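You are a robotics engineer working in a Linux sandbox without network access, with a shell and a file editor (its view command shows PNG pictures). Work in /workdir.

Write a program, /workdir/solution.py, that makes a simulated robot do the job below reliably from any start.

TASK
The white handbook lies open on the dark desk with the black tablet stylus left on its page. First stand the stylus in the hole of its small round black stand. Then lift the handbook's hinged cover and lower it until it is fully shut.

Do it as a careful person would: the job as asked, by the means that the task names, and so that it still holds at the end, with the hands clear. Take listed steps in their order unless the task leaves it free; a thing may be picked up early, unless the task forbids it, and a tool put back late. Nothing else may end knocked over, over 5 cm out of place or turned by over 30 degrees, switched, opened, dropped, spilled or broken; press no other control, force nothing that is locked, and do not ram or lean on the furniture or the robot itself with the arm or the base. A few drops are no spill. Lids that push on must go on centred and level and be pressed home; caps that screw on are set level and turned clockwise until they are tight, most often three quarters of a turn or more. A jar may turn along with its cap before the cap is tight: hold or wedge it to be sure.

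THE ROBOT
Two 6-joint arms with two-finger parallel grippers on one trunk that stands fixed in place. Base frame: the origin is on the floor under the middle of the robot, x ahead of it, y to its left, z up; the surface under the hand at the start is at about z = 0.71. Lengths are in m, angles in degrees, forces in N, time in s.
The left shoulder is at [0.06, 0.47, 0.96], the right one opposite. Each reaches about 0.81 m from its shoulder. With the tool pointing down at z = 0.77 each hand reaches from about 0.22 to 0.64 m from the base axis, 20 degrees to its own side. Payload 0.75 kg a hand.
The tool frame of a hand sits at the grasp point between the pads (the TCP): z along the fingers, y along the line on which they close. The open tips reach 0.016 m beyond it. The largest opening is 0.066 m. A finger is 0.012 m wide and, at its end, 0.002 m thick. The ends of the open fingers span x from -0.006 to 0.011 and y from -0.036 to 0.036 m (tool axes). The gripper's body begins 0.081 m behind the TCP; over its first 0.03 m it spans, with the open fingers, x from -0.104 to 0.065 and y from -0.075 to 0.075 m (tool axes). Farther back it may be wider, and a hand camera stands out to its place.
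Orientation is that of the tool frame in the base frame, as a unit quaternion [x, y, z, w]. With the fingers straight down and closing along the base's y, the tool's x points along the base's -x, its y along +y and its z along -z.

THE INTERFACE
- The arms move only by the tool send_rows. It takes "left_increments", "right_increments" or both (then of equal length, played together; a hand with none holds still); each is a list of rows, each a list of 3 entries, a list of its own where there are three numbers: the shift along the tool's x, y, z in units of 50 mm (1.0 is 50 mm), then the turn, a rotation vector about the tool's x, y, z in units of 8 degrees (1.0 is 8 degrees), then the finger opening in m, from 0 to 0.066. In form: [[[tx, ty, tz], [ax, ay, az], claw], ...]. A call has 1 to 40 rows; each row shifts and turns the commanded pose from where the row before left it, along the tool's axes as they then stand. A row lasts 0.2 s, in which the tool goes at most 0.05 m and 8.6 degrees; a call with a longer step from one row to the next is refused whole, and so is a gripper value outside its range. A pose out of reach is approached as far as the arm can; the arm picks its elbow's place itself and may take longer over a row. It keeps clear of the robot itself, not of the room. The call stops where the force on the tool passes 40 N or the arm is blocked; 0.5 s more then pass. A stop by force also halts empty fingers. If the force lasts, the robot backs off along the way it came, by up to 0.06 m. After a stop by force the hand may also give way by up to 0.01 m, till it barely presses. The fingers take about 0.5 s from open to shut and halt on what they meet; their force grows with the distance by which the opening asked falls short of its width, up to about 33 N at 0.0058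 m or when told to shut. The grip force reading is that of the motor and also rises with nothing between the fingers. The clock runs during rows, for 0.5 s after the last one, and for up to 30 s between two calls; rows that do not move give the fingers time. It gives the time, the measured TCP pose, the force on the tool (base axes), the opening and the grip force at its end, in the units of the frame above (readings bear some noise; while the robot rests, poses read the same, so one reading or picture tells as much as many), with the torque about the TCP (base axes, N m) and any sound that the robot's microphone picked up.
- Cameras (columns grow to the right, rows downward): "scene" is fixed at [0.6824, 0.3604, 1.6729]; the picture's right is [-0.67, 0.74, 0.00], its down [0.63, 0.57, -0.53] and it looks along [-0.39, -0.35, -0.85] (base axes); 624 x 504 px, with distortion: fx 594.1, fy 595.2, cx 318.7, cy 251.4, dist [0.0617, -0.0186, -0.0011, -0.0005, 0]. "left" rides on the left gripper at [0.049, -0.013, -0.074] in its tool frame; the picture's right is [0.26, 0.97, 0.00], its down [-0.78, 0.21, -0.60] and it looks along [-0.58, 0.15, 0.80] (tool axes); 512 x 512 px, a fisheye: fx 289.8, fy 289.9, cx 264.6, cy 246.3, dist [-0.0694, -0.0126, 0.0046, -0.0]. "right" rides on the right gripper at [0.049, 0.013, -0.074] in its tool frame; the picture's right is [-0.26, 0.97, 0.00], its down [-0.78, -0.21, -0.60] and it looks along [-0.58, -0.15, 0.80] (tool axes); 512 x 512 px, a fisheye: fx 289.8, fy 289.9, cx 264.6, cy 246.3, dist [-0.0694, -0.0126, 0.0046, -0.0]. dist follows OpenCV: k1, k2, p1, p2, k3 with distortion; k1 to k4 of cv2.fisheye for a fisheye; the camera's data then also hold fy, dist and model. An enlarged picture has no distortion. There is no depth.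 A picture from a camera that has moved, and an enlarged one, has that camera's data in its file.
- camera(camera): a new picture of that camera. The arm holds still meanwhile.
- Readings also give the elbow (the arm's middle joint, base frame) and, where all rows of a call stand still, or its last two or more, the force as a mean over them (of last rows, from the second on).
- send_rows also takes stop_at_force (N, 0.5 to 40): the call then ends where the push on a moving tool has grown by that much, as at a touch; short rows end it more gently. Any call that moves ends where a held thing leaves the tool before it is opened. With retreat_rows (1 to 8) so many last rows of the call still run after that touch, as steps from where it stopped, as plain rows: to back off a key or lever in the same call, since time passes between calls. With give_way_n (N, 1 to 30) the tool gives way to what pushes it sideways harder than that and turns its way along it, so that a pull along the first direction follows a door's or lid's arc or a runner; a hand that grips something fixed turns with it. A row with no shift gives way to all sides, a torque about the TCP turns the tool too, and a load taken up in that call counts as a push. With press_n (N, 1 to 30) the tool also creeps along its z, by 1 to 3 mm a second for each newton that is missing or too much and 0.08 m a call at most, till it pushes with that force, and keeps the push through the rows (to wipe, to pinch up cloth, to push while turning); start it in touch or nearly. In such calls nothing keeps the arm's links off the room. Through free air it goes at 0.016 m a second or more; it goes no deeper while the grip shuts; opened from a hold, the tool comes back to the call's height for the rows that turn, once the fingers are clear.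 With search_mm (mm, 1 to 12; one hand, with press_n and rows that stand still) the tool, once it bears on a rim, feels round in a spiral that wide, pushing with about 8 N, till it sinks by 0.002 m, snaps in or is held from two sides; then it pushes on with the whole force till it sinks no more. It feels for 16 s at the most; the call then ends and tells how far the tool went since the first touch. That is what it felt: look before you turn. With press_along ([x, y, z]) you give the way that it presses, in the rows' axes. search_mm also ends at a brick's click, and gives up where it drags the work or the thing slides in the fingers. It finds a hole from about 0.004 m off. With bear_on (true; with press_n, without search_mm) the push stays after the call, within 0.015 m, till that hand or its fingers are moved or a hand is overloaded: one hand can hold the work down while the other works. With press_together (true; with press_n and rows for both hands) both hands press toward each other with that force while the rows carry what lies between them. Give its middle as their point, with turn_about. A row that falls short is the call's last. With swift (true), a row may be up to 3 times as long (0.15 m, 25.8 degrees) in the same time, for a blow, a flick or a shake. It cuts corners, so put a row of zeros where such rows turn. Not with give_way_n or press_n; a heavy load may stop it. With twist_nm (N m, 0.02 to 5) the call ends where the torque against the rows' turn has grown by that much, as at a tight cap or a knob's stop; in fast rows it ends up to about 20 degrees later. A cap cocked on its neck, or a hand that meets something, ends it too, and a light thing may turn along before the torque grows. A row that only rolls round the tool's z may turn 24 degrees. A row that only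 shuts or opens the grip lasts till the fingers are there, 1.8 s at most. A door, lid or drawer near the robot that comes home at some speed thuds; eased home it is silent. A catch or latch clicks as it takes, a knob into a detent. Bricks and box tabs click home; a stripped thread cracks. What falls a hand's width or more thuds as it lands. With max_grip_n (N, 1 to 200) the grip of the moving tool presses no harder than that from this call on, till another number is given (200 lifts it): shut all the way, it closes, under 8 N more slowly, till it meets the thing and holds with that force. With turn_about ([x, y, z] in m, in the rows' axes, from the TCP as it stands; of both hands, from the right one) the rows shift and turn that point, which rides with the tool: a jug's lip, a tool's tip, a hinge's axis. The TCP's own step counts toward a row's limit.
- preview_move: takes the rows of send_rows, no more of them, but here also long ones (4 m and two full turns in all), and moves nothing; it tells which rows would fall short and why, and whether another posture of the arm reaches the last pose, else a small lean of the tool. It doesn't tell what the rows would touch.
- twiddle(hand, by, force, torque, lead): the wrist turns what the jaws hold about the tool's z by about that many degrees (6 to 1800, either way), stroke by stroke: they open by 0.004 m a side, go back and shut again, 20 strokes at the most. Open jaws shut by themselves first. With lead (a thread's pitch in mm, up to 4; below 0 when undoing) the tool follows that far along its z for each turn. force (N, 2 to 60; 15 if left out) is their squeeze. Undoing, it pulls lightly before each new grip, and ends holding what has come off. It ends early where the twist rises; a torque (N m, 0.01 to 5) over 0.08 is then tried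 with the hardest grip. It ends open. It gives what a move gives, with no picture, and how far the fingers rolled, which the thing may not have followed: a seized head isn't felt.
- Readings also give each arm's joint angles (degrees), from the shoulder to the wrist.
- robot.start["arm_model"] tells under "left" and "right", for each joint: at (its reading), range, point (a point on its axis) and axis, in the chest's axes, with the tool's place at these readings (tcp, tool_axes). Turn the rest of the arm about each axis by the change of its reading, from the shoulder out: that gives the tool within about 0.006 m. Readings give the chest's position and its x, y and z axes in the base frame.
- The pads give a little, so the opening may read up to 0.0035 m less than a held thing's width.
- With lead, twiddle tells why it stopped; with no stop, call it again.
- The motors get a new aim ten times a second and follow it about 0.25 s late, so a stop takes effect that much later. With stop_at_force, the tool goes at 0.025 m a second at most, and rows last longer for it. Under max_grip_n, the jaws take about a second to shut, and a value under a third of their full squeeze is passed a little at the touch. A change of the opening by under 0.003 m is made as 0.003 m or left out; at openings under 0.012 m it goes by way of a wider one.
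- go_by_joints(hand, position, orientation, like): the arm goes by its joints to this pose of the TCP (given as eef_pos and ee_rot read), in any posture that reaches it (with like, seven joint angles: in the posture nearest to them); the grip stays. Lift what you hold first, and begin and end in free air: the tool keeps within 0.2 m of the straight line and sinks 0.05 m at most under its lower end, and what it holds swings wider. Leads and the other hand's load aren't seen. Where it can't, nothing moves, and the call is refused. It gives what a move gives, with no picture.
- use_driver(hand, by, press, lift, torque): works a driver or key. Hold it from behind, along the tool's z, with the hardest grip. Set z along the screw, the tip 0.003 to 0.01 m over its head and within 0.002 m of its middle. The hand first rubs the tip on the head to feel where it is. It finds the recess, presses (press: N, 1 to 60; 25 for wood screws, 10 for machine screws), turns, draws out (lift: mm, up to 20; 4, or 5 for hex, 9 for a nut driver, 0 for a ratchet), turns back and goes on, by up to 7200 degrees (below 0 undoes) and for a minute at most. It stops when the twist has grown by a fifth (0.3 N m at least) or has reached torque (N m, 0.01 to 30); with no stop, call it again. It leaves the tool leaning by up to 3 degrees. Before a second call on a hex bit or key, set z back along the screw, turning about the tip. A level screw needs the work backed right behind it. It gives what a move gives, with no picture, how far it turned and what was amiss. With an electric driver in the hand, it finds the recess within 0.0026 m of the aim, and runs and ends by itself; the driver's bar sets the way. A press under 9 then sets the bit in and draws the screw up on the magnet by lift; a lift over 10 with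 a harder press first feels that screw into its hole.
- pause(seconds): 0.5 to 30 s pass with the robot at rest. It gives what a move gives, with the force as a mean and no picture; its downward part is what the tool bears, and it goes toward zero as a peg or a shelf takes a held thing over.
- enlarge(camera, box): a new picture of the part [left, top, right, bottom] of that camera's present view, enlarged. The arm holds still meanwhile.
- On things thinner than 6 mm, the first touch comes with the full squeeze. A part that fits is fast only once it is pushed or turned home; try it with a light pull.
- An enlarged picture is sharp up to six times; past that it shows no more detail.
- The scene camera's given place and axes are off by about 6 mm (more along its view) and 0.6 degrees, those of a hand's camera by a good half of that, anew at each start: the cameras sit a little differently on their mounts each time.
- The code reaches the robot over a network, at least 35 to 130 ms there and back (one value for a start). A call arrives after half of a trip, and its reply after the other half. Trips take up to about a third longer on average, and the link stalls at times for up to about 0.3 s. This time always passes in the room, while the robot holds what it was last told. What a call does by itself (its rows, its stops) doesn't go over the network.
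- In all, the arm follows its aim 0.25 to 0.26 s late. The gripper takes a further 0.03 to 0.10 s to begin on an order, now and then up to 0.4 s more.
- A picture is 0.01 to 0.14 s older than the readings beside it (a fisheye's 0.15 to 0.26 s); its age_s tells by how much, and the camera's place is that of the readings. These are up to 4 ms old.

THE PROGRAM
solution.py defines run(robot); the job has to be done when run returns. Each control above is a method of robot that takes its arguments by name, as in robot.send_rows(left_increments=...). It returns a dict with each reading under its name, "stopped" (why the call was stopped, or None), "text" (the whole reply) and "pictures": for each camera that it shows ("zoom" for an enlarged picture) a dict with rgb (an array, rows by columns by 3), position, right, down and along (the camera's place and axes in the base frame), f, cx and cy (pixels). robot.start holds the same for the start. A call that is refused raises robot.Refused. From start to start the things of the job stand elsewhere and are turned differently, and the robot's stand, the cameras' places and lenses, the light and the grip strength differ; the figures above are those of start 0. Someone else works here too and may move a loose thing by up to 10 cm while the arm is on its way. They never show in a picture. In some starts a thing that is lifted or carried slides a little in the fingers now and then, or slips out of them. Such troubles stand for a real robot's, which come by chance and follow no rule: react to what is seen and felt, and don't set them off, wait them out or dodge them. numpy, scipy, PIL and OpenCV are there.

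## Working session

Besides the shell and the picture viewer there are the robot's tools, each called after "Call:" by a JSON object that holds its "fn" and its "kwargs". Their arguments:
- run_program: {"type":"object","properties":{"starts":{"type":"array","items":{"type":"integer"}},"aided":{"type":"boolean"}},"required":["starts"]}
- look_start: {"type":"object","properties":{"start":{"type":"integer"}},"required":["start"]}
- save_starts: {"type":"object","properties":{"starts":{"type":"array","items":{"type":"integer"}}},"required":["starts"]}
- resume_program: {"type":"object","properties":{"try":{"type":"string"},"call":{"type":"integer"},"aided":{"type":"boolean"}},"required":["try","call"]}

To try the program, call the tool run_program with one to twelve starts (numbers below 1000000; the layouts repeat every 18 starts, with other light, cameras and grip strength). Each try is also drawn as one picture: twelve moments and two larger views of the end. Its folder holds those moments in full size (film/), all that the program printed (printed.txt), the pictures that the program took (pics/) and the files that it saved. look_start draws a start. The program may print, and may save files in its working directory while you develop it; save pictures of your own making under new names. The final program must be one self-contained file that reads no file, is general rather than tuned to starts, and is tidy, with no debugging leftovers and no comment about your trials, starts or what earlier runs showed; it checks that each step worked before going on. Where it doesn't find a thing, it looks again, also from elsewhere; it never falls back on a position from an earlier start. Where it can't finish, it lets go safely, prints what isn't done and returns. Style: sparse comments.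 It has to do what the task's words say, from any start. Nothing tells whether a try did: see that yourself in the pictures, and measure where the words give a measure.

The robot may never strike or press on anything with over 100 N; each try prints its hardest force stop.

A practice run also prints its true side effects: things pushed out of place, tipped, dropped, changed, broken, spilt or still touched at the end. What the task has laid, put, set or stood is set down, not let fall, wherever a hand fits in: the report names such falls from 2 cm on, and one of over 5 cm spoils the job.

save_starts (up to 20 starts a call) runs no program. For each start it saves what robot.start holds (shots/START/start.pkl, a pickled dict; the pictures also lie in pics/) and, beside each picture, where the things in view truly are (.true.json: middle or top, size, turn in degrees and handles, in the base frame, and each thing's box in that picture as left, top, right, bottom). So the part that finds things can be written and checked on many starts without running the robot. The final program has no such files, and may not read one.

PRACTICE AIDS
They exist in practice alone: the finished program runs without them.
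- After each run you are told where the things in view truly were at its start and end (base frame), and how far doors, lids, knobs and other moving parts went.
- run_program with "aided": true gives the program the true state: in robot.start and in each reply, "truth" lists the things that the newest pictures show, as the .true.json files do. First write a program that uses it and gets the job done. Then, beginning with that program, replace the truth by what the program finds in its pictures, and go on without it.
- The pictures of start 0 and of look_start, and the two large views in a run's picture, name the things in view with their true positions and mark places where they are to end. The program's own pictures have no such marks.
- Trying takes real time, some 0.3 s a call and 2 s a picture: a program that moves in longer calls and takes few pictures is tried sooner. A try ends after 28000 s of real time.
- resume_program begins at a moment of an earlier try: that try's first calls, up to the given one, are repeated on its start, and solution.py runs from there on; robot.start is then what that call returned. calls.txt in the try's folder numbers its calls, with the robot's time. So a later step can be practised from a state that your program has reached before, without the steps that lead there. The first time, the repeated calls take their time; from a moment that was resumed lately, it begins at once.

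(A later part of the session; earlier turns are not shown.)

View /workdir/runs/016_start7/film.png

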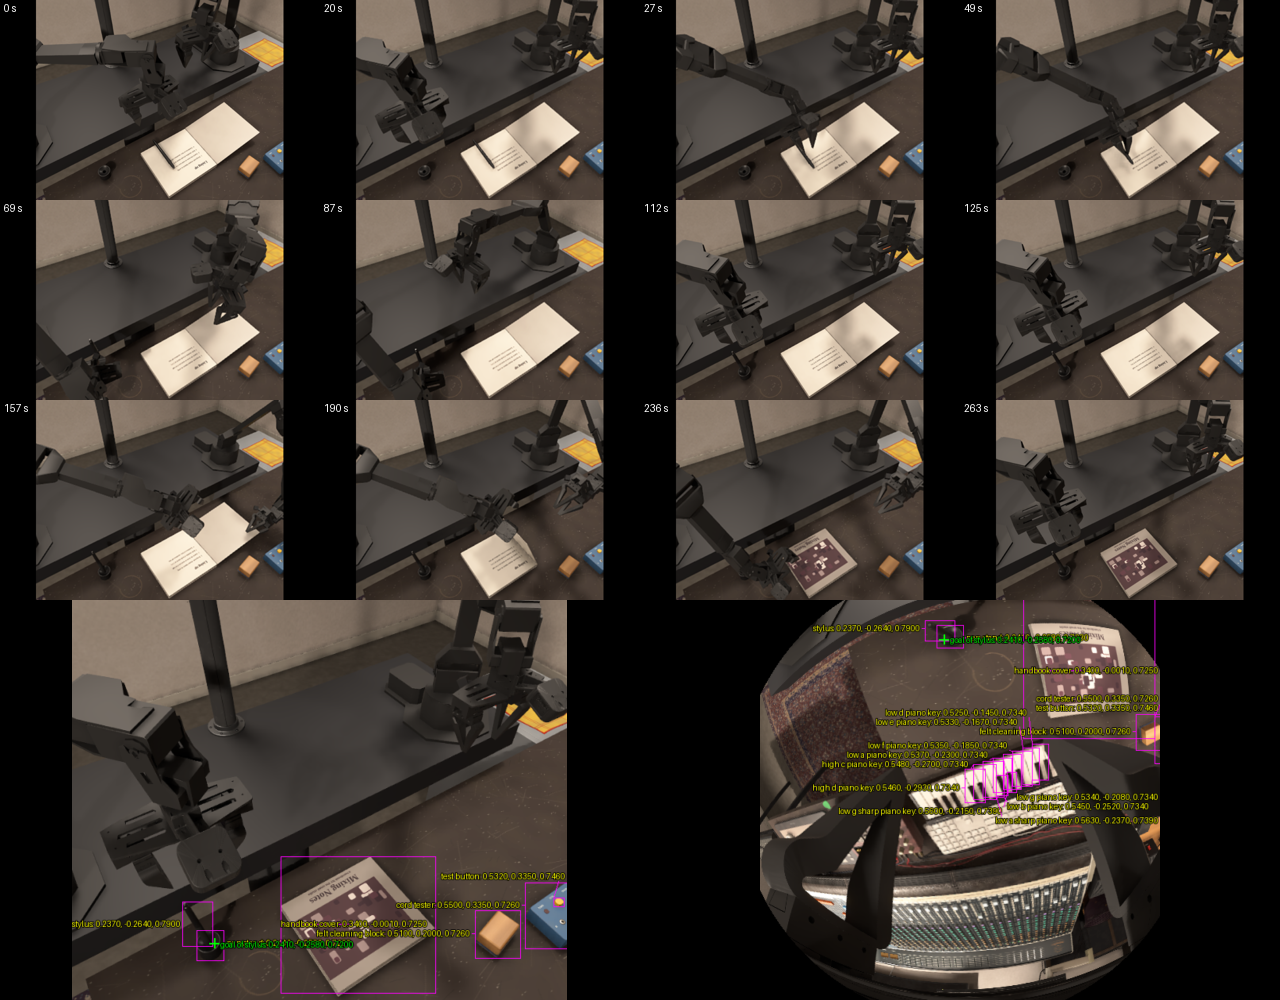

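Call:
{"fn": "run_program", "kwargs": {"starts": [1,4,9,10,13,17], "aided": true}}

```text
start 1: the program ran to its end; ended at 283 s after 176 calls; force stops 0; side effects: none; picture: runs/017_start1/film.png
truly, at the start (base frame, m): stylus middle [0.394, 0.012, 0.73], turned -90.0 degrees; pen stand middle [0.307, -0.194, 0.723], turned -151.0 degrees; handbook cover middle [0.44, 0.269, 0.744], turned to 170.0 degrees (shut 0.0, open 170.0); handbook middle [0.44, 0.05, 0.717], turned -90.0 degrees; felt cleaning block middle [0.61, 0.25, 0.726], turned -78.0 degrees; low d piano key middle [0.625, -0.095, 0.734], turned to -0.0 degrees (shut 0.0, open 4.0); low c piano key middle [0.626, -0.072, 0.734], turned to -0.0 degrees (shut 0.0, open 4.0); low e piano key middle [0.633, -0.117, 0.734], turned to -0.0 degrees (shut 0.0, open 4.0); low f piano key middle [0.635, -0.135, 0.734], turned to -0.0 degrees (shut 0.0, open 4.0); low g piano key middle [0.634, -0.158, 0.734], turned to -0.0 degrees (shut 0.0, open 4.0); low c sharp piano key middle [0.648, -0.081, 0.739], turned to -0.0 degrees (shut 0.0, open 4.0); low a piano key middle [0.637, -0.18, 0.734], turned to -0.0 degrees (shut 0.0, open 4.0); low d sharp piano key middle [0.651, -0.102, 0.739], turned to -0.0 degrees (shut 0.0, open 4.0); test button middle [0.632, 0.385, 0.746], slid to -0.0 (shut 0.0, open 0.002); low f sharp piano key middle [0.657, -0.144, 0.739], turned to -0.0 degrees (shut 0.0, open 4.0); low b piano key middle [0.645, -0.202, 0.734], turned to -0.0 degrees (shut 0.0, open 4.0)
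truly, at the end (base frame, m): stylus middle [0.378, -0.026, 0.73], turned -66.0 degrees; pen stand middle [0.307, -0.194, 0.723], turned -151.0 degrees; handbook cover middle [0.424, 0.247, 0.744], turned to 170.0 degrees (shut 0.0, open 170.0); high d piano key middle [0.646, -0.243, 0.734], turned to -0.0 degrees (shut 0.0, open 4.0); low a piano key middle [0.637, -0.18, 0.734], turned to -0.0 degrees (shut 0.0, open 4.0); low b piano key middle [0.645, -0.202, 0.734], turned to -0.0 degrees (shut 0.0, open 4.0); low g piano key middle [0.634, -0.158, 0.734], turned to -0.0 degrees (shut 0.0, open 4.0); high e piano key middle [0.654, -0.265, 0.734], turned to -0.0 degrees (shut 0.0, open 4.0); high f piano key middle [0.657, -0.283, 0.734], turned to -0.0 degrees (shut 0.0, open 4.0); high g piano key middle [0.655, -0.307, 0.734], turned to -0.0 degrees (shut 0.0, open 4.0); handbook middle [0.425, 0.028, 0.717], turned -90.0 degrees; high a piano key middle [0.659, -0.328, 0.734], turned to -0.0 degrees (shut 0.0, open 4.0); low f piano key middle [0.635, -0.135, 0.734], turned to -0.0 degrees (shut 0.0, open 4.0); low e piano key middle [0.633, -0.117, 0.734], turned to -0.0 degrees (shut 0.0, open 4.0); high d sharp piano key middle [0.673, -0.25, 0.739], turned to -0.0 degrees (shut 0.0, open 4.0); low d piano key middle [0.625, -0.095, 0.734], turned to -0.0 degrees (shut 0.0, open 4.0)
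truly, parts that move: handbook cover turns from 0 (shut) to 170 (open) degrees: 170 at the start, 170 to 170 on the way, 170 at the end; low d piano key turns from 0 (shut) to 4 (open) degrees: -0 at the start, -0 to -0 on the way, -0 at the end; low c piano key turns from 0 (shut) to 4 (open) degrees: -0 at the start, -0 to -0 on the way, -0 at the end; low e piano key turns from 0 (shut) to 4 (open) degrees: -0 at the start, -0 to -0 on the way, -0 at the end; low f piano key turns from 0 (shut) to 4 (open) degrees: -0 at the start, -0 to -0 on the way, -0 at the end; low g piano key turns from 0 (shut) to 4 (open) degrees: -0 at the start, -0 to -0 on the way, -0 at the end; low c sharp piano key turns from 0 (shut) to 4 (open) degrees: -0 at the start, -0 to -0 on the way, -0 at the end; low a piano key turns from 0 (shut) to 4 (open) degrees: -0 at the start, -0 to -0 on the way, -0 at the end
Not done: the stylus is not in its stand and the handbook is not shut (the stylus could not be stood).

start 4: the program ran to its end; ended at 280 s after 210 calls; force stops 1, the hardest at 40 N; side effects: none; picture: runs/017_start4/film.png
truly, at the start (base frame, m): stylus middle [0.344, 0.013, 0.73], turned -90.0 degrees; pen stand middle [0.435, -0.194, 0.723], turned -57.0 degrees; handbook cover middle [0.39, 0.269, 0.744], turned to 170.0 degrees (shut 0.0, open 170.0); handbook middle [0.39, 0.05, 0.717], turned -90.0 degrees; low d piano key middle [0.575, -0.095, 0.734], turned to -0.0 degrees (shut 0.0, open 4.0); low c piano key middle [0.576, -0.072, 0.734], turned to -0.0 degrees (shut 0.0, open 4.0); low e piano key middle [0.583, -0.117, 0.734], turned to -0.0 degrees (shut 0.0, open 4.0); low f piano key middle [0.585, -0.135,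 0.734], turned to -0.0 degrees (shut 0.0, open 4.0); low g piano key middle [0.584, -0.158, 0.734], turned to -0.0 degrees (shut 0.0, open 4.0); low c sharp piano key middle [0.598, -0.081, 0.739], turned to -0.0 degrees (shut 0.0, open 4.0); low d sharp piano key middle [0.601, -0.102, 0.739], turned to -0.0 degrees (shut 0.0, open 4.0); low a piano key middle [0.587, -0.18, 0.734], turned to -0.0 degrees (shut 0.0, open 4.0); low f sharp piano key middle [0.607, -0.144, 0.739], turned to -0.0 degrees (shut 0.0, open 4.0); low g sharp piano key middle [0.61, -0.165, 0.739], turned to -0.0 degrees (shut 0.0, open 4.0); low b piano key middle [0.595, -0.201, 0.734], turned to -0.0 degrees (shut 0.0, open 4.0); felt cleaning block middle [0.56, 0.25, 0.726], turned -78.0 degrees
truly, at the end (base frame, m): stylus middle [0.438, -0.191, 0.79], turned -148.0 degrees; pen stand middle [0.436, -0.194, 0.723], turned -57.0 degrees; handbook cover middle [0.405, 0.069, 0.725], turned to -0.0 degrees (shut 0.0, open 170.0); handbook middle [0.405, 0.07, 0.717], turned -89.0 degrees; felt cleaning block middle [0.56, 0.25, 0.726], turned -78.0 degrees; test button middle [0.582, 0.385, 0.746], slid to -0.0 (shut 0.0, open 0.002); low a piano key middle [0.587, -0.18, 0.734], turned to -0.0 degrees (shut 0.0, open 4.0); high d piano key middle [0.596, -0.243, 0.734], turned to -0.0 degrees (shut 0.0, open 4.0); low g piano key middle [0.584, -0.158, 0.734], turned to -0.0 degrees (shut 0.0, open 4.0); low b piano key middle [0.595, -0.201, 0.734], turned to -0.0 degrees (shut 0.0, open 4.0); high c piano key middle [0.598, -0.22, 0.734], turned to -0.0 degrees (shut 0.0, open 4.0); high e piano key middle [0.604, -0.265, 0.734], turned to -0.0 degrees (shut 0.0, open 4.0);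 low f piano key middle [0.585, -0.135, 0.734], turned to -0.0 degrees (shut 0.0, open 4.0); high f piano key middle [0.607, -0.283, 0.734], turned to -0.0 degrees (shut 0.0, open 4.0); cord tester middle [0.6, 0.385, 0.726], turned -90.0 degrees; low e piano key middle [0.583, -0.117, 0.734], turned to -0.0 degrees (shut 0.0, open 4.0)
truly, parts that move: handbook cover turns from 0 (shut) to 170 (open) degrees: 170 at the start, -0 to 170 on the way, -0 at the end; low d piano key turns from 0 (shut) to 4 (open) degrees: -0 at the start, -0 to -0 on the way, -0 at the end; low c piano key turns from 0 (shut) to 4 (open) degrees: -0 at the start, -0 to -0 on the way, -0 at the end; low e piano key turns from 0 (shut) to 4 (open) degrees: -0 at the start, -0 to -0 on the way, -0 at the end; low f piano key turns from 0 (shut) to 4 (open) degrees: -0 at the start, -0 to -0 on the way, -0 at the end; low g piano key turns from 0 (shut) to 4 (open) degrees: -0 at the start, -0 to -0 on the way, -0 at the end; low c sharp piano key turns from 0 (shut) to 4 (open) degrees: -0 at the start, -0 to -0 on the way, -0 at the end; low d sharp piano key turns from 0 (shut) to 4 (open) degrees: -0 at the start, -0 to -0 on the way, -0 at the end
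STOPPED 49.6 stopped in row 3 (right hand): the force on the tool passed its limit at 40 N (the readings are from after the stop); the commanded pose is now the measured one
NOTE 245.8 heard thud

start 9: the program ran to its end; ended at 243 s after 186 calls; force stops 0; side effects: none; picture: runs/017_start9/film.png
truly, at the start (base frame, m): stylus middle [0.294, -0.038, 0.73], turned -90.0 degrees; pen stand middle [0.243, -0.171, 0.723], turned -89.0 degrees; handbook cover middle [0.34, 0.219, 0.744], turned to 170.0 degrees (shut 0.0, open 170.0); handbook middle [0.34, 0.0, 0.717], turned -90.0 degrees; low c piano key middle [0.526, -0.122, 0.734], turned to -0.0 degrees (shut 0.0, open 4.0); low d piano key middle [0.525, -0.145, 0.734], turned to -0.0 degrees (shut 0.0, open 4.0); low c sharp piano key middle [0.548, -0.131, 0.739], turned to -0.0 degrees (shut 0.0, open 4.0); low e piano key middle [0.533, -0.167, 0.734], turned to -0.0 degrees (shut 0.0, open 4.0); low d sharp piano key middle [0.551, -0.152, 0.739], turned to -0.0 degrees (shut 0.0, open 4.0); felt cleaning block middle [0.51, 0.2, 0.726], turned -78.0 degrees; low f piano key middle [0.535, -0.185, 0.734], turned to -0.0 degrees (shut 0.0, open 4.0); low g piano key middle [0.534, -0.208, 0.734], turned to -0.0 degrees (shut 0.0, open 4.0); low f sharp piano key middle [0.557, -0.194, 0.739], turned to -0.0 degrees (shut 0.0, open 4.0); low a piano key middle [0.537, -0.23, 0.734], turned to -0.0 degrees (shut 0.0, open 4.0); low g sharp piano key middle [0.56, -0.215, 0.739], turned to -0.0 degrees (shut 0.0, open 4.0); low b piano key middle [0.545, -0.252, 0.734], turned to -0.0 degrees (shut 0.0, open 4.0)
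truly, at the end (base frame, m): stylus middle [0.244, -0.176, 0.79], turned -110.0 degrees; pen stand middle [0.242, -0.171, 0.723], turned -88.0 degrees; handbook cover middle [0.34, -0.001, 0.725], turned to -0.0 degrees (shut 0.0, open 170.0); low a piano key middle [0.537, -0.23, 0.734], turned to -0.0 degrees (shut 0.0, open 4.0); low g piano key middle [0.534, -0.208, 0.734], turned to -0.0 degrees (shut 0.0, open 4.0); low b piano key middle [0.545, -0.252, 0.734], turned to -0.0 degrees (shut 0.0, open 4.0); high c piano key middle [0.548, -0.27, 0.734], turned to -0.0 degrees (shut 0.0, open 4.0); high d piano key middle [0.546, -0.293, 0.734], turned to -0.0 degrees (shut 0.0, open 4.0); felt cleaning block middle [0.51, 0.2, 0.726], turned -78.0 degrees; low f piano key middle [0.535, -0.185, 0.734], turned to -0.0 degrees (shut 0.0, open 4.0); test button middle [0.532, 0.335, 0.746], slid to -0.0 (shut 0.0, open 0.002); low a sharp piano key middle [0.563, -0.237, 0.739], turned to -0.0 degrees (shut 0.0, open 4.0); low e piano key middle [0.533, -0.167, 0.734], turned to -0.0 degrees (shut 0.0, open 4.0); low g sharp piano key middle [0.56, -0.215, 0.739], turned to -0.0 degrees (shut 0.0, open 4.0); high e piano key middle [0.554, -0.315, 0.734], turned to -0.0 degrees (shut 0.0, open 4.0); low f sharp piano key middle [0.557, -0.194, 0.739], turned to -0.0 degrees (shut 0.0, open 4.0)
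truly, parts that move: handbook cover turns from 0 (shut) to 170 (open) degrees: 170 at the start, -0 to 170 on the way, -0 at the end; low c piano key turns from 0 (shut) to 4 (open) degrees: -0 at the start, -0 to -0 on the way, -0 at the end; low d piano key turns from 0 (shut) to 4 (open) degrees: -0 at the start, -0 to -0 on the way, -0 at the end; low c sharp piano key turns from 0 (shut) to 4 (open) degrees: -0 at the start, -0 to -0 on the way, -0 at the end; low e piano key turns from 0 (shut) to 4 (open) degrees: -0 at the start, -0 to -0 on the way, -0 at the end; low d sharp piano key turns from 0 (shut) to 4 (open) degrees: -0 at the start, -0 to -0 on the way, -0 at the end; low f piano key turns from 0 (shut) to 4 (open) degrees: -0 at the start, -0 to -0 on the way, -0 at the end; low g piano key turns from 0 (shut) to 4 (open) degrees: -0 at the start, -0 to -0 on the way, -0 at the end
NOTE 208.8 heard thud

start 10: the program ran to its end; ended at 238 s after 176 calls; force stops 0; side effects: none; picture: runs/017_start10/film.png
truly, at the start (base frame, m): stylus middle [0.294, 0.013, 0.73], turned -90.0 degrees; pen stand middle [0.416, -0.138, 0.723], turned -44.0 degrees; handbook cover middle [0.34, 0.269, 0.744], turned to 170.0 degrees (shut 0.0, open 170.0); handbook middle [0.34, 0.05, 0.717], turned -90.0 degrees; felt cleaning block middle [0.51, 0.25, 0.726], turned -78.0 degrees; test button middle [0.532, 0.385, 0.746], slid to -0.0 (shut 0.0, open 0.002); low c piano key middle [0.526, -0.072, 0.734], turned to -0.0 degrees (shut 0.0, open 4.0); low d piano key middle [0.525, -0.095, 0.734], turned to -0.0 degrees (shut 0.0, open 4.0); cord tester middle [0.55, 0.385, 0.726], turned -90.0 degrees; low e piano key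 middle [0.533, -0.117, 0.734], turned to -0.0 degrees (shut 0.0, open 4.0); low c sharp piano key middle [0.548, -0.081, 0.739], turned to -0.0 degrees (shut 0.0, open 4.0); low f piano key middle [0.535, -0.135, 0.734], turned to -0.0 degrees (shut 0.0, open 4.0); low d sharp piano key middle [0.551, -0.102, 0.739], turned to -0.0 degrees (shut 0.0, open 4.0); low g piano key middle [0.534, -0.158, 0.734], turned to -0.0 degrees (shut 0.0, open 4.0); low f sharp piano key middle [0.557, -0.144, 0.739], turned to -0.0 degrees (shut 0.0, open 4.0); low a piano key middle [0.537, -0.18, 0.734], turned to -0.0 degrees (shut 0.0, open 4.0)
truly, at the end (base frame, m): stylus middle [0.417, -0.139, 0.79], turned -170.0 degrees; pen stand middle [0.415, -0.138, 0.723], turned -44.0 degrees; handbook cover middle [0.34, 0.049, 0.725], turned to -0.0 degrees (shut 0.0, open 170.0); felt cleaning block middle [0.51, 0.25, 0.726], turned -78.0 degrees; test button middle [0.532, 0.385, 0.746], slid to -0.0 (shut 0.0, open 0.002); handbook middle [0.34, 0.05, 0.717], turned -90.0 degrees; low a piano key middle [0.537, -0.18, 0.734], turned to -0.0 degrees (shut 0.0, open 4.0); high d piano key middle [0.546, -0.243, 0.734], turned to -0.0 degrees (shut 0.0, open 4.0); low b piano key middle [0.545, -0.201, 0.734], turned to -0.0 degrees (shut 0.0, open 4.0); high c piano key middle [0.548, -0.22, 0.734], turned to -0.0 degrees (shut 0.0, open 4.0); low g piano key middle [0.534, -0.158, 0.734], turned to -0.0 degrees (shut 0.0, open 4.0); high e piano key middle [0.554, -0.265, 0.734], turned to -0.0 degrees (shut 0.0, open 4.0); high f piano key middle [0.557, -0.283, 0.734], turned to -0.0 degrees (shut 0.0, open 4.0); low f piano key middle [0.535, -0.135, 0.734], turned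 to -0.0 degrees (shut 0.0, open 4.0); low a sharp piano key middle [0.564, -0.186, 0.739], turned to -0.0 degrees (shut 0.0, open 4.0); high c sharp piano key middle [0.57, -0.229, 0.739], turned to -0.0 degrees (shut 0.0, open 4.0)
truly, parts that move: handbook cover turns from 0 (shut) to 170 (open) degrees: 170 at the start, -0 to 170 on the way, -0 at the end; test button slides from 0 (shut) to 2 (open) mm: -0 at the start, -0 to -0 on the way, -0 at the end; low c piano key turns from 0 (shut) to 4 (open) degrees: -0 at the start, -0 to -0 on the way, -0 at the end; low d piano key turns from 0 (shut) to 4 (open) degrees: -0 at the start, -0 to -0 on the way, -0 at the end; low e piano key turns from 0 (shut) to 4 (open) degrees: -0 at the start, -0 to -0 on the way, -0 at the end; low c sharp piano key turns from 0 (shut) to 4 (open) degrees: -0 at the start, -0 to -0 on the way, -0 at the end; low f piano key turns from 0 (shut) to 4 (open) degrees: -0 at the start, -0 to -0 on the way, -0 at the end; low d sharp piano key turns from 0 (shut) to 4 (open) degrees: -0 at the start, -0 to -0 on the way, -0 at the end

start 13: the program ran to its end; ended at 287 s after 202 calls; force stops 1, the hardest at 40 N; side effects: none; picture: runs/017_start13/film.png
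truly, at the start (base frame, m): stylus middle [0.344, 0.013, 0.73], turned -90.0 degrees; pen stand middle [0.293, -0.149, 0.723], turned -121.0 degrees; handbook cover middle [0.39, 0.269, 0.744], turned to 170.0 degrees (shut 0.0, open 170.0); handbook middle [0.39, 0.05, 0.717], turned -90.0 degrees; felt cleaning block middle [0.56, 0.25, 0.726], turned -78.0 degrees; test button middle [0.582, 0.385, 0.746], slid to -0.0 (shut 0.0, open 0.002); low c piano key middle [0.576, -0.072, 0.734], turned to -0.0 degrees (shut 0.0, open 4.0); low d piano key middle [0.575, -0.095, 0.734], turned to -0.0 degrees (shut 0.0, open 4.0); cord tester middle [0.6, 0.385, 0.726], turned -90.0 degrees; low e piano key middle [0.583, -0.117, 0.734], turned to -0.0 degrees (shut 0.0, open 4.0); low c sharp piano key middle [0.598, -0.081, 0.739], turned to -0.0 degrees (shut 0.0, open 4.0); low f piano key middle [0.585, -0.135, 0.734], turned to -0.0 degrees (shut 0.0, open 4.0); low d sharp piano key middle [0.601, -0.102, 0.739], turned to -0.0 degrees (shut 0.0, open 4.0); low g piano key middle [0.584, -0.158, 0.734], turned to -0.0 degrees (shut 0.0, open 4.0)
truly, at the end (base frame, m): stylus middle [0.294, -0.151, 0.79], turned -152.0 degrees; pen stand middle [0.29, -0.149, 0.723], turned -119.0 degrees; handbook cover middle [0.396, 0.059, 0.725], turned to -0.0 degrees (shut 0.0, open 170.0); handbook middle [0.396, 0.06, 0.717], turned -89.0 degrees; felt cleaning block middle [0.56, 0.25, 0.726], turned -78.0 degrees; test button middle [0.582, 0.385, 0.746], slid to -0.0 (shut 0.0, open 0.002); low a piano key middle [0.587, -0.18, 0.734], turned to -0.0 degrees (shut 0.0, open 4.0); high d piano key middle [0.596, -0.243, 0.734], turned to -0.0 degrees (shut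 0.0, open 4.0); low b piano key middle [0.595, -0.201, 0.734], turned to -0.0 degrees (shut 0.0, open 4.0); high c piano key middle [0.598, -0.22, 0.734], turned to -0.0 degrees (shut 0.0, open 4.0); low g piano key middle [0.584, -0.158, 0.734], turned to -0.0 degrees (shut 0.0, open 4.0); high e piano key middle [0.604, -0.265, 0.734], turned to -0.0 degrees (shut 0.0, open 4.0); low f piano key middle [0.585, -0.135, 0.734], turned to -0.0 degrees (shut 0.0, open 4.0); high f piano key middle [0.607, -0.283, 0.734], turned to -0.0 degrees (shut 0.0, open 4.0); high g piano key middle [0.606, -0.307, 0.734], turned to -0.0 degrees (shut 0.0, open 4.0); low e piano key middle [0.583, -0.117, 0.734], turned to -0.0 degrees (shut 0.0, open 4.0)
truly, parts that move: handbook cover turns from 0 (shut) to 170 (open) degrees: 170 at the start, -0 to 170 on the way, -0 at the end; test button slides from 0 (shut) to 2 (open) mm: -0 at the start, -0 to -0 on the way, -0 at the end; low c piano key turns from 0 (shut) to 4 (open) degrees: -0 at the start, -0 to -0 on the way, -0 at the end; low d piano key turns from 0 (shut) to 4 (open) degrees: -0 at the start, -0 to -0 on the way, -0 at the end; low e piano key turns from 0 (shut) to 4 (open) degrees: -0 at the start, -0 to -0 on the way, -0 at the end; low c sharp piano key turns from 0 (shut) to 4 (open) degrees: -0 at the start, -0 to -0 on the way, -0 at the end; low f piano key turns from 0 (shut) to 4 (open) degrees: -0 at the start, -0 to -0 on the way, -0 at the end; low d sharp piano key turns from 0 (shut) to 4 (open) degrees: -0 at the start, -0 to -0 on the way, -0 at the end
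STOPPED 50.1 stopped in row 3 (right hand): the force on the tool passed its limit at 40 N (the readings are from after the stop); the commanded pose is now the measured one
NOTE 254.6 heard thud

start 17: the program ran to its end; ended at 276 s after 203 calls; force stops 1, the hardest at 40 N; side effects: none; picture: runs/017_start17/film.png
truly, at the start (base frame, m): stylus middle [0.344, 0.013, 0.73], turned -90.0 degrees; pen stand middle [0.381, -0.272, 0.723], turned 160.0 degrees; handbook cover middle [0.39, 0.269, 0.744], turned to 170.0 degrees (shut 0.0, open 170.0); handbook middle [0.39, 0.05, 0.717], turned -90.0 degrees; low d piano key middle [0.575, -0.095, 0.734], turned to -0.0 degrees (shut 0.0, open 4.0); low c piano key middle [0.576, -0.072, 0.734], turned to -0.0 degrees (shut 0.0, open 4.0); low e piano key middle [0.583, -0.117, 0.734], turned to -0.0 degrees (shut 0.0, open 4.0); low f piano key middle [0.585, -0.135, 0.734], turned to -0.0 degrees (shut 0.0, open 4.0); low g piano key middle [0.584, -0.158, 0.734], turned to -0.0 degrees (shut 0.0, open 4.0); low a piano key middle [0.587, -0.18, 0.734], turned to -0.0 degrees (shut 0.0, open 4.0); low c sharp piano key middle [0.598, -0.081, 0.739], turned to -0.0 degrees (shut 0.0, open 4.0); low d sharp piano key middle [0.601, -0.102, 0.739], turned to -0.0 degrees (shut 0.0, open 4.0); low f sharp piano key middle [0.607, -0.144, 0.739], turned to -0.0 degrees (shut 0.0, open 4.0); low b piano key middle [0.595, -0.201, 0.734], turned to -0.0 degrees (shut 0.0, open 4.0); low g sharp piano key middle [0.61, -0.165, 0.739], turned to -0.0 degrees (shut 0.0, open 4.0); high c piano key middle [0.598, -0.22, 0.734], turned to -0.0 degrees (shut 0.0, open 4.0)
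truly, at the end (base frame, m): stylus middle [0.38, -0.277, 0.79], turned -160.0 degrees; pen stand middle [0.383, -0.271, 0.723], turned 161.0 degrees; handbook cover middle [0.397, 0.061, 0.725], turned to -0.0 degrees (shut 0.0, open 170.0); handbook middle [0.397, 0.062, 0.717], turned -90.0 degrees; felt cleaning block middle [0.56, 0.25, 0.726], turned -78.0 degrees; test button middle [0.582, 0.385, 0.746], slid to -0.0 (shut 0.0, open 0.002); high d piano key middle [0.596, -0.243, 0.734], turned to -0.0 degrees (shut 0.0, open 4.0); low a piano key middle [0.587, -0.18, 0.734], turned to -0.0 degrees (shut 0.0, open 4.0); high c piano key middle [0.598, -0.22, 0.734], turned to -0.0 degrees (shut 0.0, open 4.0); low b piano key middle [0.595, -0.201, 0.734], turned to -0.0 degrees (shut 0.0, open 4.0); low g piano key middle [0.584, -0.158, 0.734], turned to -0.0 degrees (shut 0.0, open 4.0); high e piano key middle [0.604, -0.265, 0.734], turned to -0.0 degrees (shut 0.0, open 4.0); high f piano key middle [0.607, -0.283, 0.734], turned to -0.0 degrees (shut 0.0, open 4.0); high g piano key middle [0.606, -0.307, 0.734], turned to -0.0 degrees (shut 0.0, open 4.0); low f piano key middle [0.585, -0.135, 0.734], turned to -0.0 degrees (shut 0.0, open 4.0); high c sharp piano key middle [0.62, -0.229, 0.739], turned to -0.0 degrees (shut 0.0, open 4.0)
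truly, parts that move: handbook cover turns from 0 (shut) to 170 (open) degrees: 170 at the start, -0 to 170 on the way, -0 at the end; low d piano key turns from 0 (shut) to 4 (open) degrees: -0 at the start, -0 to -0 on the way, -0 at the end; low c piano key turns from 0 (shut) to 4 (open) degrees: -0 at the start, -0 to -0 on the way, -0 at the end; low e piano key turns from 0 (shut) to 4 (open) degrees: -0 at the start, -0 to -0 on the way, -0 at the end; low f piano key turns from 0 (shut) to 4 (open) degrees: -0 at the start, -0 to -0 on the way, -0 at the end; low g piano key turns from 0 (shut) to 4 (open) degrees: -0 at the start, -0 to -0 on the way, -0 at the end; low a piano key turns from 0 (shut) to 4 (open) degrees: -0 at the start, -0 to -0 on the way, -0 at the end; low c sharp piano key turns from 0 (shut) to 4 (open) degrees: -0 at the start, -0 to -0 on the way, -0 at the end
STOPPED 29.0 stopped in row 5 (right hand): the force on the tool passed its limit at 40 N (the readings are from after the stop); the commanded pose is now the measured one
NOTE 243.7 heard thud
```

```bash
cd /workdir && for s in 1 4 13 17; do echo == $s; sed -n '1,/gripped/p' runs/017_start$s/log.txt | head -60 | cut -c1-230; done
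```

```text
== 1
[1]book [432.5  52.9  -0.2] [23 20 17 22  0 20] t=None handbook [[0.44, 0.05, 0.717], -90.0, 0]
[2]   mount left [-1.7  3.2  0.7] 59
[3]   localise left [-4.  -0.1  1.2] [0.6 0.1 0.1] [ 0 10  0 21 19  7] err [-4.1  0.8  1.2] [0.6 0.1 0.1] 
[4]   mount right [ 0.6  2.1 -7.2] 54
[5]   localise right [-8.7  9.2 -3.5] [ 1.6 -1.8 -1.4] [17 19 16  7  0  0] err [-6.7 10.1 -2.4] [ 1.6 -1.8 -1.4] 
[6]book [432.5  52.9  -0.2] [24 19 16 22  0 20] t=19.0 handbook [[0.44, 0.05, 0.717], -90.0, 0]
[7]   stand [ 298.8 -189.9  710.2] hole 1.0 23 20 5
stand [ 298.8 -189.9  710. ] t=19.0 pen stand [[0.307, -0.194, 0.723], -151.0, 0]
[8][9]   lying [(array([384.2,  16.6, 729.5]), 180, 0.24), (array([388.9,  16. , 729.5]), -1, 0.78)]
stylus [388.9  16.  729.5] -1 t=19.0 stylus [[0.394, 0.012, 0.73], -90.0, 91]
grasp (0.07500000000000001, 35.0)
[10]   localise right [ 0.2 -2.4  0.9] [0.1 1.6 2.1] [11  8  9  0  4  0] err [-7.  11.1 -4. ] [ 1.7 -0.1  0.7] 
   reach right 12 [ 5.2 12.2 37.5]
[11]book [431.3  51.2  -0.1] [24 20 18 24  0 18] t=63.3 handbook [[0.439, 0.048, 0.717], -90.0, 0]
[12]   stand [ 298.7 -189.9  710.1] hole 1.0 22 16 4
stand [ 298.7 -189.9  710. ] t=63.3 pen stand [[0.307, -0.194, 0.723], -151.0, 0]
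[13][14]   lying [(array([381.7,   5.1, 729.5]), -170, 0.31), (array([386.5,   5.3, 729.5]), 9, 0.85)]
stylus [386.5   5.3 729.5] 9 t=63.3 stylus [[0.391, 0.001, 0.73], -80.0, 91]
grasp (0.07500000000000001, 35.0)
[15]   localise right [-0.8  0.1  1.1] [0.  0.6 0.2] [12 12  9  0  1  0] err [-8.2 11.4 -3.8] [1.7 0.5 0.8] 
   reach right 12 [ 4.9 12.5 38.2]
[16]book [428.9  46.6  -0.1] [24 23 20 22  0 18] t=107.4 handbook [[0.436, 0.044, 0.717], -90.0, 0]
[17]   stand [ 298.7 -189.9  710.1] hole 1.0 22 20 6
stand [ 298.7 -189.9  710. ] t=107.4 pen stand [[0.307, -0.194, 0.723], -151.0, 0]
[18][19]   lying [(array([378.1,  -4. , 729.5]), -164, 0.27), (array([383.5,  -2.4, 729.5]), 17, 0.82)]
stylus [383.5  -2.4 729.5] 17 t=107.4 stylus [[0.388, -0.007, 0.73], -73.0, 91]
grasp (0.07500000000000001, 35.0)
[20]   localise right [-1.3 -0.6  0.6] [0.3 0.4 0.2] [11 16  7  0  0  0] err [-9.8 11.3 -3.8] [2.  0.9 1. ] 
   reach right 12 [ 3.2 11.3 38.2]
[21]book [425.9  42.1  -0.1] [24 21 23 22  0 20] t=151.4 handbook [[0.433, 0.039, 0.717], -90.0, 0]
[22]   stand [ 298.7 -189.9  710.1] hole 1.0 22 20 6
stand [ 298.7 -189.9  710. ] t=151.4 pen stand [[0.307, -0.194, 0.723], -151.0, 0]
[23][24]   lying [(array([374.9,  -9.6, 729.5]), -161, 0.3), (array([379.9,  -8.4, 729.5]), 19, 0.86)]
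stylus [379.9  -8.4 729.5] 19 t=151.4 stylus [[0.385, -0.013, 0.73], -71.0, 91]
grasp (0.07500000000000001, 35.0)
[25]   localise right [-0.3  0.4  0.3] [-0.2  0.1 -0.1] [12 17  9  0  0  0] err [-10.2  11.5  -3.7] [1.9 1.1 0.9] 
   reach right 12 [ 4.1 11.6 38.3]
[26]book [421.7  35.8  -0.3] [24 21 24 21  1 22] t=195.4 handbook [[0.429, 0.033, 0.717], -90.0, 0]
[27]   stand [ 298.6 -190.1  710. ] hole 1.0 23 22 4
stand [ 298.6 -190.1  710. ] t=195.4 pen stand [[0.307, -0.194, 0.723], -151.0, 0]
[28][29]   lying [(array([368.7, -16.8, 729.5]), -161, 0.24), (array([375.8, -14.4, 729.5]), 19, 0.84)]
stylus [375.8 -14.4 729.5] 19 t=195.4 stylus [[0.381, -0.019, 0.73], -71.0, 91]
grasp (0.07500000000000001, 35.0)
[30]   localise right [-0.2  0.1  0.5] [-0.   0.2  0.1] [13 17  6  0  0  0] err [-10.5  11.6  -3.4] [1.9 1.2 1. ] 
   reach right 12 [ 3.  10.9 36.8]
[31]book [421.1  35.3   0.1] [24 23 21 21  2 21] t=239.2 handbook [[0.429, 0.032, 0.717], -90.0, 0]
[32]   stand [ 298.6 -190.   710. ] hole 1.0 21 21 6
stand [ 298.6 -190.   710. ] t=239.2 pen stand [[0.307, -0.194, 0.723], -151.0, 0]
[33][34]   lying [(array([368.4, -20.4, 729.5]), -158, 0.34), (array([375.1, -17.3, 729.5]), 23, 0.74)]
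stylus [375.1 -17.3 729.5] 23 t=239.2 stylus [[0.381, -0.022, 0.73], -67.0, 91]
grasp (0.07500000000000001, 35.0)
[35]   localise right [-0.9 -0.2  1. ] [0.  0.5 0. ] [11 18  9  0  0  0] err [-11.7  11.5  -3.2] [1.9 1.7 1. ] 
   reach right 12 [ 2.5  9.7 37.8]
Not done: the stylus is not in its stand and the handbook is not shut (the stylus could not be stood).
== 4
[1]book [391.2  45.4   0.7] [24 21 18 24 23 24] t=None handbook [[0.39, 0.05, 0.717], -90.0, 0]
[2]   mount left [ 1.8 -1.2 -1.4] 60
[3]   localise left [-0.4 -5.6 -2. ] [ 0.8 -0.4  0.3] [ 0  9  0 22 23 10] err [ 0.1 -4.3 -1.4] [ 0.8 -0.4  0.3] 
[4]   mount right [ 4.5  0.6 -6.1] 51
[5]   localise right [ 2.8 -7.4  1.9] [1.7 1.5 0.9] [16 21 17  9  0  0] err [ 0.9 -4.1  0.3] [1.7 1.5 0.9] 
[6]book [391.2  45.4   0.7] [24 22 18 24 22 24] t=18.6 
[7]   stand [ 439.6 -198.7  709.9] hole 1.0 23 41 13
stand [ 439.6 -198.7  710. ] t=18.6 pen stand [[0.435, -0.194, 0.723], -57.0, 0]
[8][9]   lying [(array([344. ,   6.4, 729.5]), -178, 0.32), (array([349. ,   6.5, 729.5]), 1, 0.78)]
stylus [349.    6.5 729.5] 1 t=18.6 stylus [[0.344, 0.013, 0.73], -90.0, 91]
grasp (0.07500000000000001, 35.0)
[10]   localise right [ 0.2 -4.3 -2.8] [-1.1  0.3 -0.9] [10 14  7  0  3  0] err [  0.8 -10.3  -2.8] [0.6 1.8 0.1] 
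   reach right 12 [-0.9  0.5 35.5]
STOPPED 49.6 stopped in row 3 (right hand): the force on the tool passed its limit at 40 N (the readings are from after the stop); the commanded pose is now the measured one
[11]book [406.1  66.1   1.6] [24 23 14 24 22 24] t=59.4 handbook [[0.405, 0.07, 0.717], -89.0, 0]
[12]   stand [ 439.6 -198.7  709.8] hole 1.0 22 41 11
stand [ 439.6 -198.7  710. ] t=59.4 pen stand [[0.435, -0.194, 0.723], -57.0, 0]
[13][14]   lying [(array([394.1, 109.6, 729.5]), -163, 0.35), (array([400. , 111.3, 729.5]), 17, 0.85)]
stylus [400.  111.3 729.5] 17 t=59.4 stylus [[0.396, 0.116, 0.73], -75.0, 91]
grasp (0.115, 40.0)
[15]   localise right [ 1.3 -0.  -0.8] [ 0.  -0.1  0.6] [18  0 20  0 13  7] err [ 2.  -9.4 -3.4] [0.7 1.7 0.7] 
[16]   sight [-0.4  0.7  0.2] [-0.1  0.1 -0.2] [ 2.1  2.  -0.1] [-0.   0.  -0.7] 49 0.84 p [358.2  99.  777.2] t=68.1 stylus [[0.396, 0.116, 0.73], -75.0, 91]
[17]   sight [-0.5  0.8  0.4] [-0.   0.1 -0. ] [-0.8  0.5 -0.1] [ 0.  -0.1  0.2] 39 0.77 p [362.4 103.6 759.4] t=70.3 stylus [[0.396, 0.116, 0.73], -75.0, 91]
[18]   sight [0.1 0.1 0.1] [ 0.   0.1 -0. ] [-5.9 -1.5  0.1] [ 0.2 -0.7  0.4] 34 0.62 p [362.6 102.1 743.1] t=76.3 stylus [[0.396, 0.116, 0.73], -75.0, 91]
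   miss [-7.2 -1.8  0.2]
   gripped 0.009 t=79.9 stylus [[0.395, 0.111, 0.755], -74.0, 90]
== 13
[1]book [401.8  43.6  -0.3] [22 22 16 22 21 20] t=None handbook [[0.39, 0.05, 0.717], -90.0, 0]
[2]   mount left [ 1.1 -1.4  5.8] 55
[3]   localise left [11.2  1.6 -2.4] [-0.7  0.7 -0.7] [ 0  9  0 21 22  9] err [10.5  0.1 -3.2] [-0.7  0.7 -0.7] 
[4]   mount right [ 2.6 -1.4  1. ] 57
[5]   localise right [ 2.4  2.6 -3.6] [-0.2 -4.9  4.3] [15 19 20  4  0  0] err [9.1 6.5 1. ] [-0.2 -4.9  4.3] 
[6]book [401.8  43.6  -0.3] [22 22 18 23 22 20] t=18.4 
[7]   stand [ 304.3 -155.7  710.1] hole 1.0 23 41 14
stand [ 304.3 -155.7  710. ] t=18.4 pen stand [[0.293, -0.149, 0.723], -121.0, 0]
[8][9]   lying [(array([352.7,   5.1, 729.5]), -180, 0.36), (array([358.5,   5.7, 729.5]), 0, 0.84)]
stylus [358.5   5.7 729.5] 0 t=18.4 stylus [[0.344, 0.013, 0.73], -90.0, 91]
grasp (0.07500000000000001, 35.0)
[10]   localise right [-0.4  0.   4. ] [-0.3  1.7  3.3] [11 10  7  0  0  0] err [ 8.3 11.1  2.6] [-0.3 -3.2  7.6] 
   reach right 12 [-1.3 -3.  39.6]
STOPPED 50.1 stopped in row 3 (right hand): the force on the tool passed its limit at 40 N (the readings are from after the stop); the commanded pose is now the measured one
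[11]book [407.9  52.4   0.2] [22 23 20 21 18 24] t=60.2 handbook [[0.396, 0.059, 0.717], -90.0, 0]
[12]   stand [ 304.3 -155.6  710.1] hole 1.0 21 43 9
stand [ 304.3 -155.6  710. ] t=60.2 pen stand [[0.293, -0.149, 0.723], -121.0, 0]
[13][14]   lying [(array([385.4, 103.5, 729.5]), -161, 0.34), (array([390.5, 105.5, 729.5]), 19, 0.76)]
stylus [390.5 105.5 729.5] 19 t=60.2 stylus [[0.375, 0.111, 0.73], -71.0, 91]
grasp (0.115, 40.0)
[15]   localise right [-12.9   5.8   4.9] [-0.3 -1.1 -1.2] [17 15 22  6  4 12] err [-3.9 15.1  9. ] [-0.6 -4.2  6.4] 
[16]   sight [-0.8  0.6  0.7] [-0.   0.5  0.4] [ 1.2  1.5 -0.1] [-0.   0.  -0.6] 46 0.78 p [352.3  92.2 778.7] t=70.5 stylus [[0.375, 0.111, 0.73], -71.0, 91]
[17]   sight [-0.9  0.7 -0.1] [-0.   0.2  0.2] [-0.   0.4 -0.1] [ 0.  -0.1  0.1] 38 0.64 p [352.6  93.7 758.5] t=76.8 stylus [[0.375, 0.111, 0.73], -71.0, 91]
[18]   sight [-0.5  0.5  0.1] [-0.1  0.1 -0. ] [-2.2 -0.4 -0. ] [ 0.1 -0.3  0.3] 34 0.58 p [353.5  94.5 744. ] t=84.8 stylus [[0.375, 0.111, 0.73], -71.0, 91]
   miss [-2.7 -1.2 -0.6]
   gripped 0.009 t=88.6 stylus [[0.374, 0.104, 0.753], -71.0, 90]
== 17
[1]book [385.6  60.    0.1] [23 23 23 23 18 22] t=None handbook [[0.39, 0.05, 0.717], -90.0, 0]
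[2]   mount left [-1.7 -0.9 -3.5] 56
[3]   localise left [-3.6  6.4  0.5] [-0.9 -0.1  2.1] [ 2 10  0 22 19  9] err [-3.9  6.9  0.4] [-0.9 -0.1  2.1] 
[4]   mount right [ 1.   2.5 -0.6] 57
[5]   localise right [-0.5  8.9  2.1] [ 1.   0.9 -3.3] [17 21 14  5  0  0] err [-2.7  7.5  1. ] [ 1.   0.9 -3.3] 
[6]book [385.6  60.    0.1] [24 23 23 24 21 22] t=20.0 
[7]   stand [ 378.3 -262.1  709.8] hole 1.0 23 39 8
stand [ 378.3 -262.1  710. ] t=20.0 pen stand [[0.381, -0.272, 0.723], 160.0, 0]
[8][9]   lying [(array([339. ,  20.5, 729.5]), -179, 0.3), (array([342.6,  21.3, 729.5]), 1, 0.74)]
stylus [342.6  21.3 729.5] 1 t=20.0 stylus [[0.344, 0.013, 0.73], -90.0, 91]
grasp (0.07500000000000001, 35.0)
[10]   localise right [-3.2 -4.1  0.4] [ 1.6  0.1 -0. ] [ 9 13  9  0  2  0] err [-6.   4.1  0.9] [ 2.6  1.  -3.3] 
STOPPED 29.0 stopped in row 5 (right hand): the force on the tool passed its limit at 40 N (the readings are from after the stop); the commanded pose is now the measured one
[11]book [392.6  71.6   0.3] [22 21 23 23 21 24] t=40.2 handbook [[0.397, 0.062, 0.717], -90.0, 0]
[12]   stand [ 378.2 -262.1  709.8] hole 1.0 21 41 11
stand [ 378.2 -262.1  710. ] t=40.2 pen stand [[0.381, -0.272, 0.723], 160.0, 0]
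[13][14]   lying [(array([347.1,  32.3, 729.5]), -178, 0.35), (array([350.2,  32.5, 729.5]), 1, 0.78)]
stylus [350.2  32.5 729.5] 1 t=40.2 stylus [[0.351, 0.024, 0.73], -90.0, 91]
grasp (0.07500000000000001, 35.0)
[15]   localise right [ 2.1  1.6 -1.3] [ 0.1 -0.3  0.6] [21  4 16  0 13  0] err [-3.6  6.7  0. ] [ 2.7  0.7 -2.7] 
[16]   sight [0.2 1.1 0.7] [-0.1  0.1 -0.2] [-0.6  0.4 -0. ] [ 0.  -0.  -0.8] 43 0.73 p [351.2  33.5 780.8] t=49.4 stylus [[0.351, 0.024, 0.73], -90.0, 91]
[17]   sight [-0.1  1.   0.9] [-0.   0.2 -0.1] [ 1.7  0.6 -0.1] [ 0.  -0.1 -0.1] 31 0.7 p [349.1  32.4 759.6] t=54.9 stylus [[0.351, 0.024, 0.73], -90.0, 91]
[18]   sight [-0.3  1.   0.6] [0.1 0.2 0. ] [ 0.4  0.6 -0.1] [ 0.  -0.2  0.3] 28 0.64 p [351.2  31.4 743.1] t=62.3 stylus [[0.351, 0.024, 0.73], -90.0, 91]
   miss [0.6 1.5 0.5]
   gripped 0.0099 t=66.2 stylus [[0.35, 0.017, 0.757], -90.0, 90]
```

View /workdir/runs/017_start1/film.png

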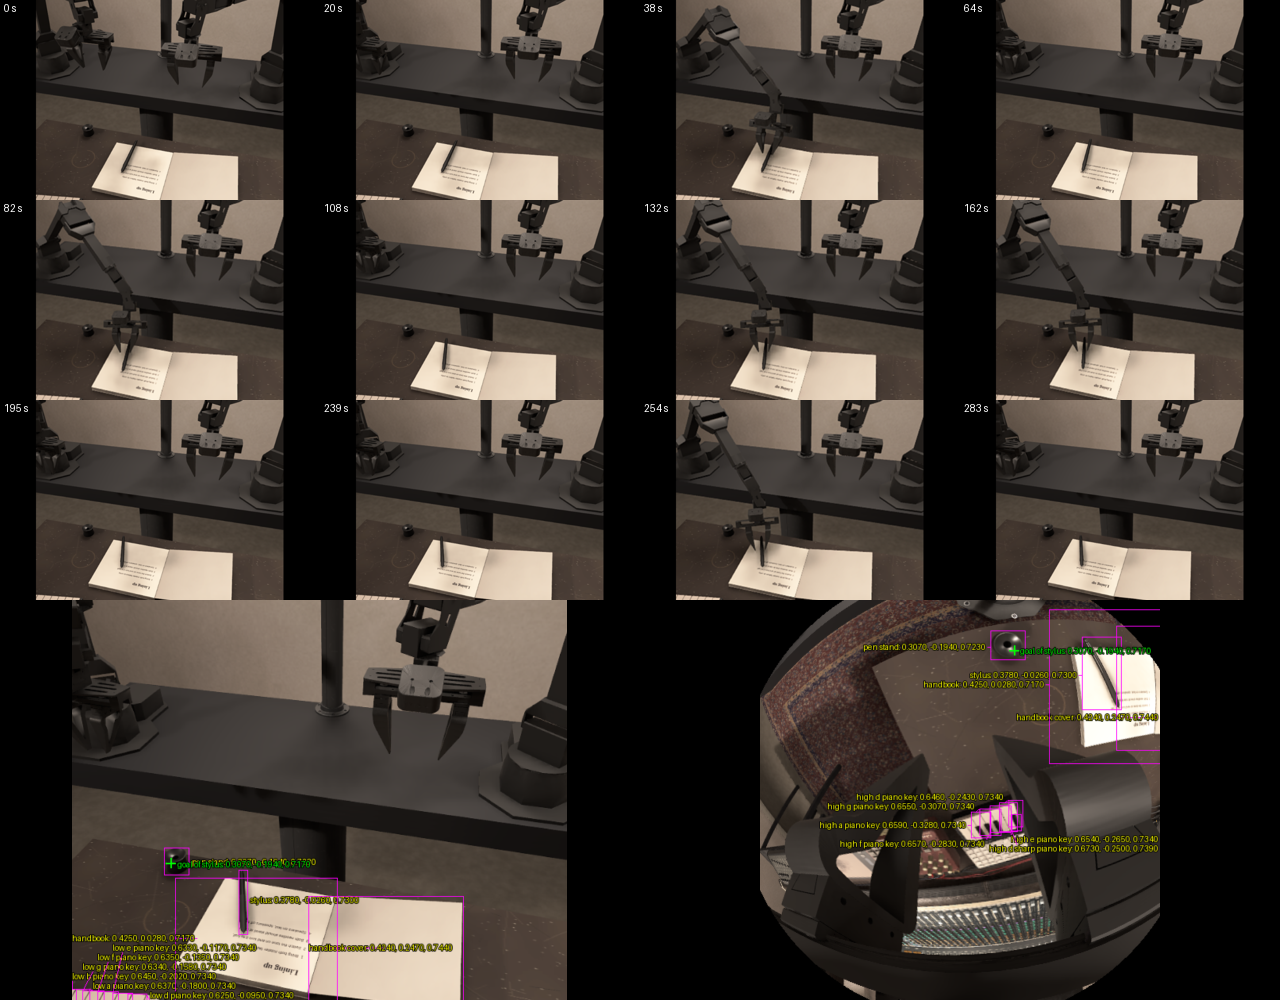

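```bash
cd /workdir && ls runs/017_start1; sed -n 1,45p runs/017_start1/calls.txt | cut -c1-260
```

```text
calls.txt
film
film.png
fit001.jpg
fit002.jpg
fit003.jpg
fit004.jpg
fit005.jpg
fit006.jpg
fit007.jpg
fit008.jpg
fit009.jpg
fit010.jpg
fit011.jpg
fit012.jpg
fit013.jpg
fit014.jpg
fit015.jpg
fit016.jpg
fit017.jpg
fit018.jpg
fit019.jpg
fit020.jpg
fit021.jpg
fit022.jpg
fit023.jpg
fit024.jpg
fit025.jpg
fit026.jpg
fit027.jpg
fit028.jpg
fit029.jpg
fit030.jpg
fit031.jpg
fit032.jpg
fit033.jpg
fit034.jpg
fit035.jpg
log.txt
pics
printed.txt
solution.py
1 0.1 s camera
2 2.7 s send_rows
3 4.1 s send_rows
4 4.2 s camera
5 4.4 s camera
6 7.3 s send_rows
7 9.0 s send_rows
8 11.2 s send_rows
9 12.5 s send_rows
10 12.6 s camera
11 12.7 s camera
12 14.1 s send_rows
13 15.7 s send_rows
14 19.0 s send_rows
15 19.1 s camera
16 19.5 s camera
17 20.3 s enlarge
18 20.5 s camera
19 20.8 s enlarge
20 24.5 s send_rows
21 26.3 s send_rows
22 26.4 s camera
23 28.1 s send_rows
24 30.1 s send_rows
25 32.2 s send_rows
26 34.2 s send_rows
27 36.3 s send_rows
28 38.3 s send_rows
29 40.3 s send_rows
30 42.3 s send_rows
31 44.4 s send_rows
32 46.4 s send_rows
33 48.4 s send_rows
34 50.4 s send_rows
35 51.6 s send_rows
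36 53.0 s send_rows
37 55.6 s send_rows
38 56.8 s send_rows
39 59.5 s send_rows
40 60.7 s send_rows
41 63.3 s send_rows
42 63.4 s camera
43 63.8 s camera
44 64.5 s enlarge
45 64.7 s camera
```

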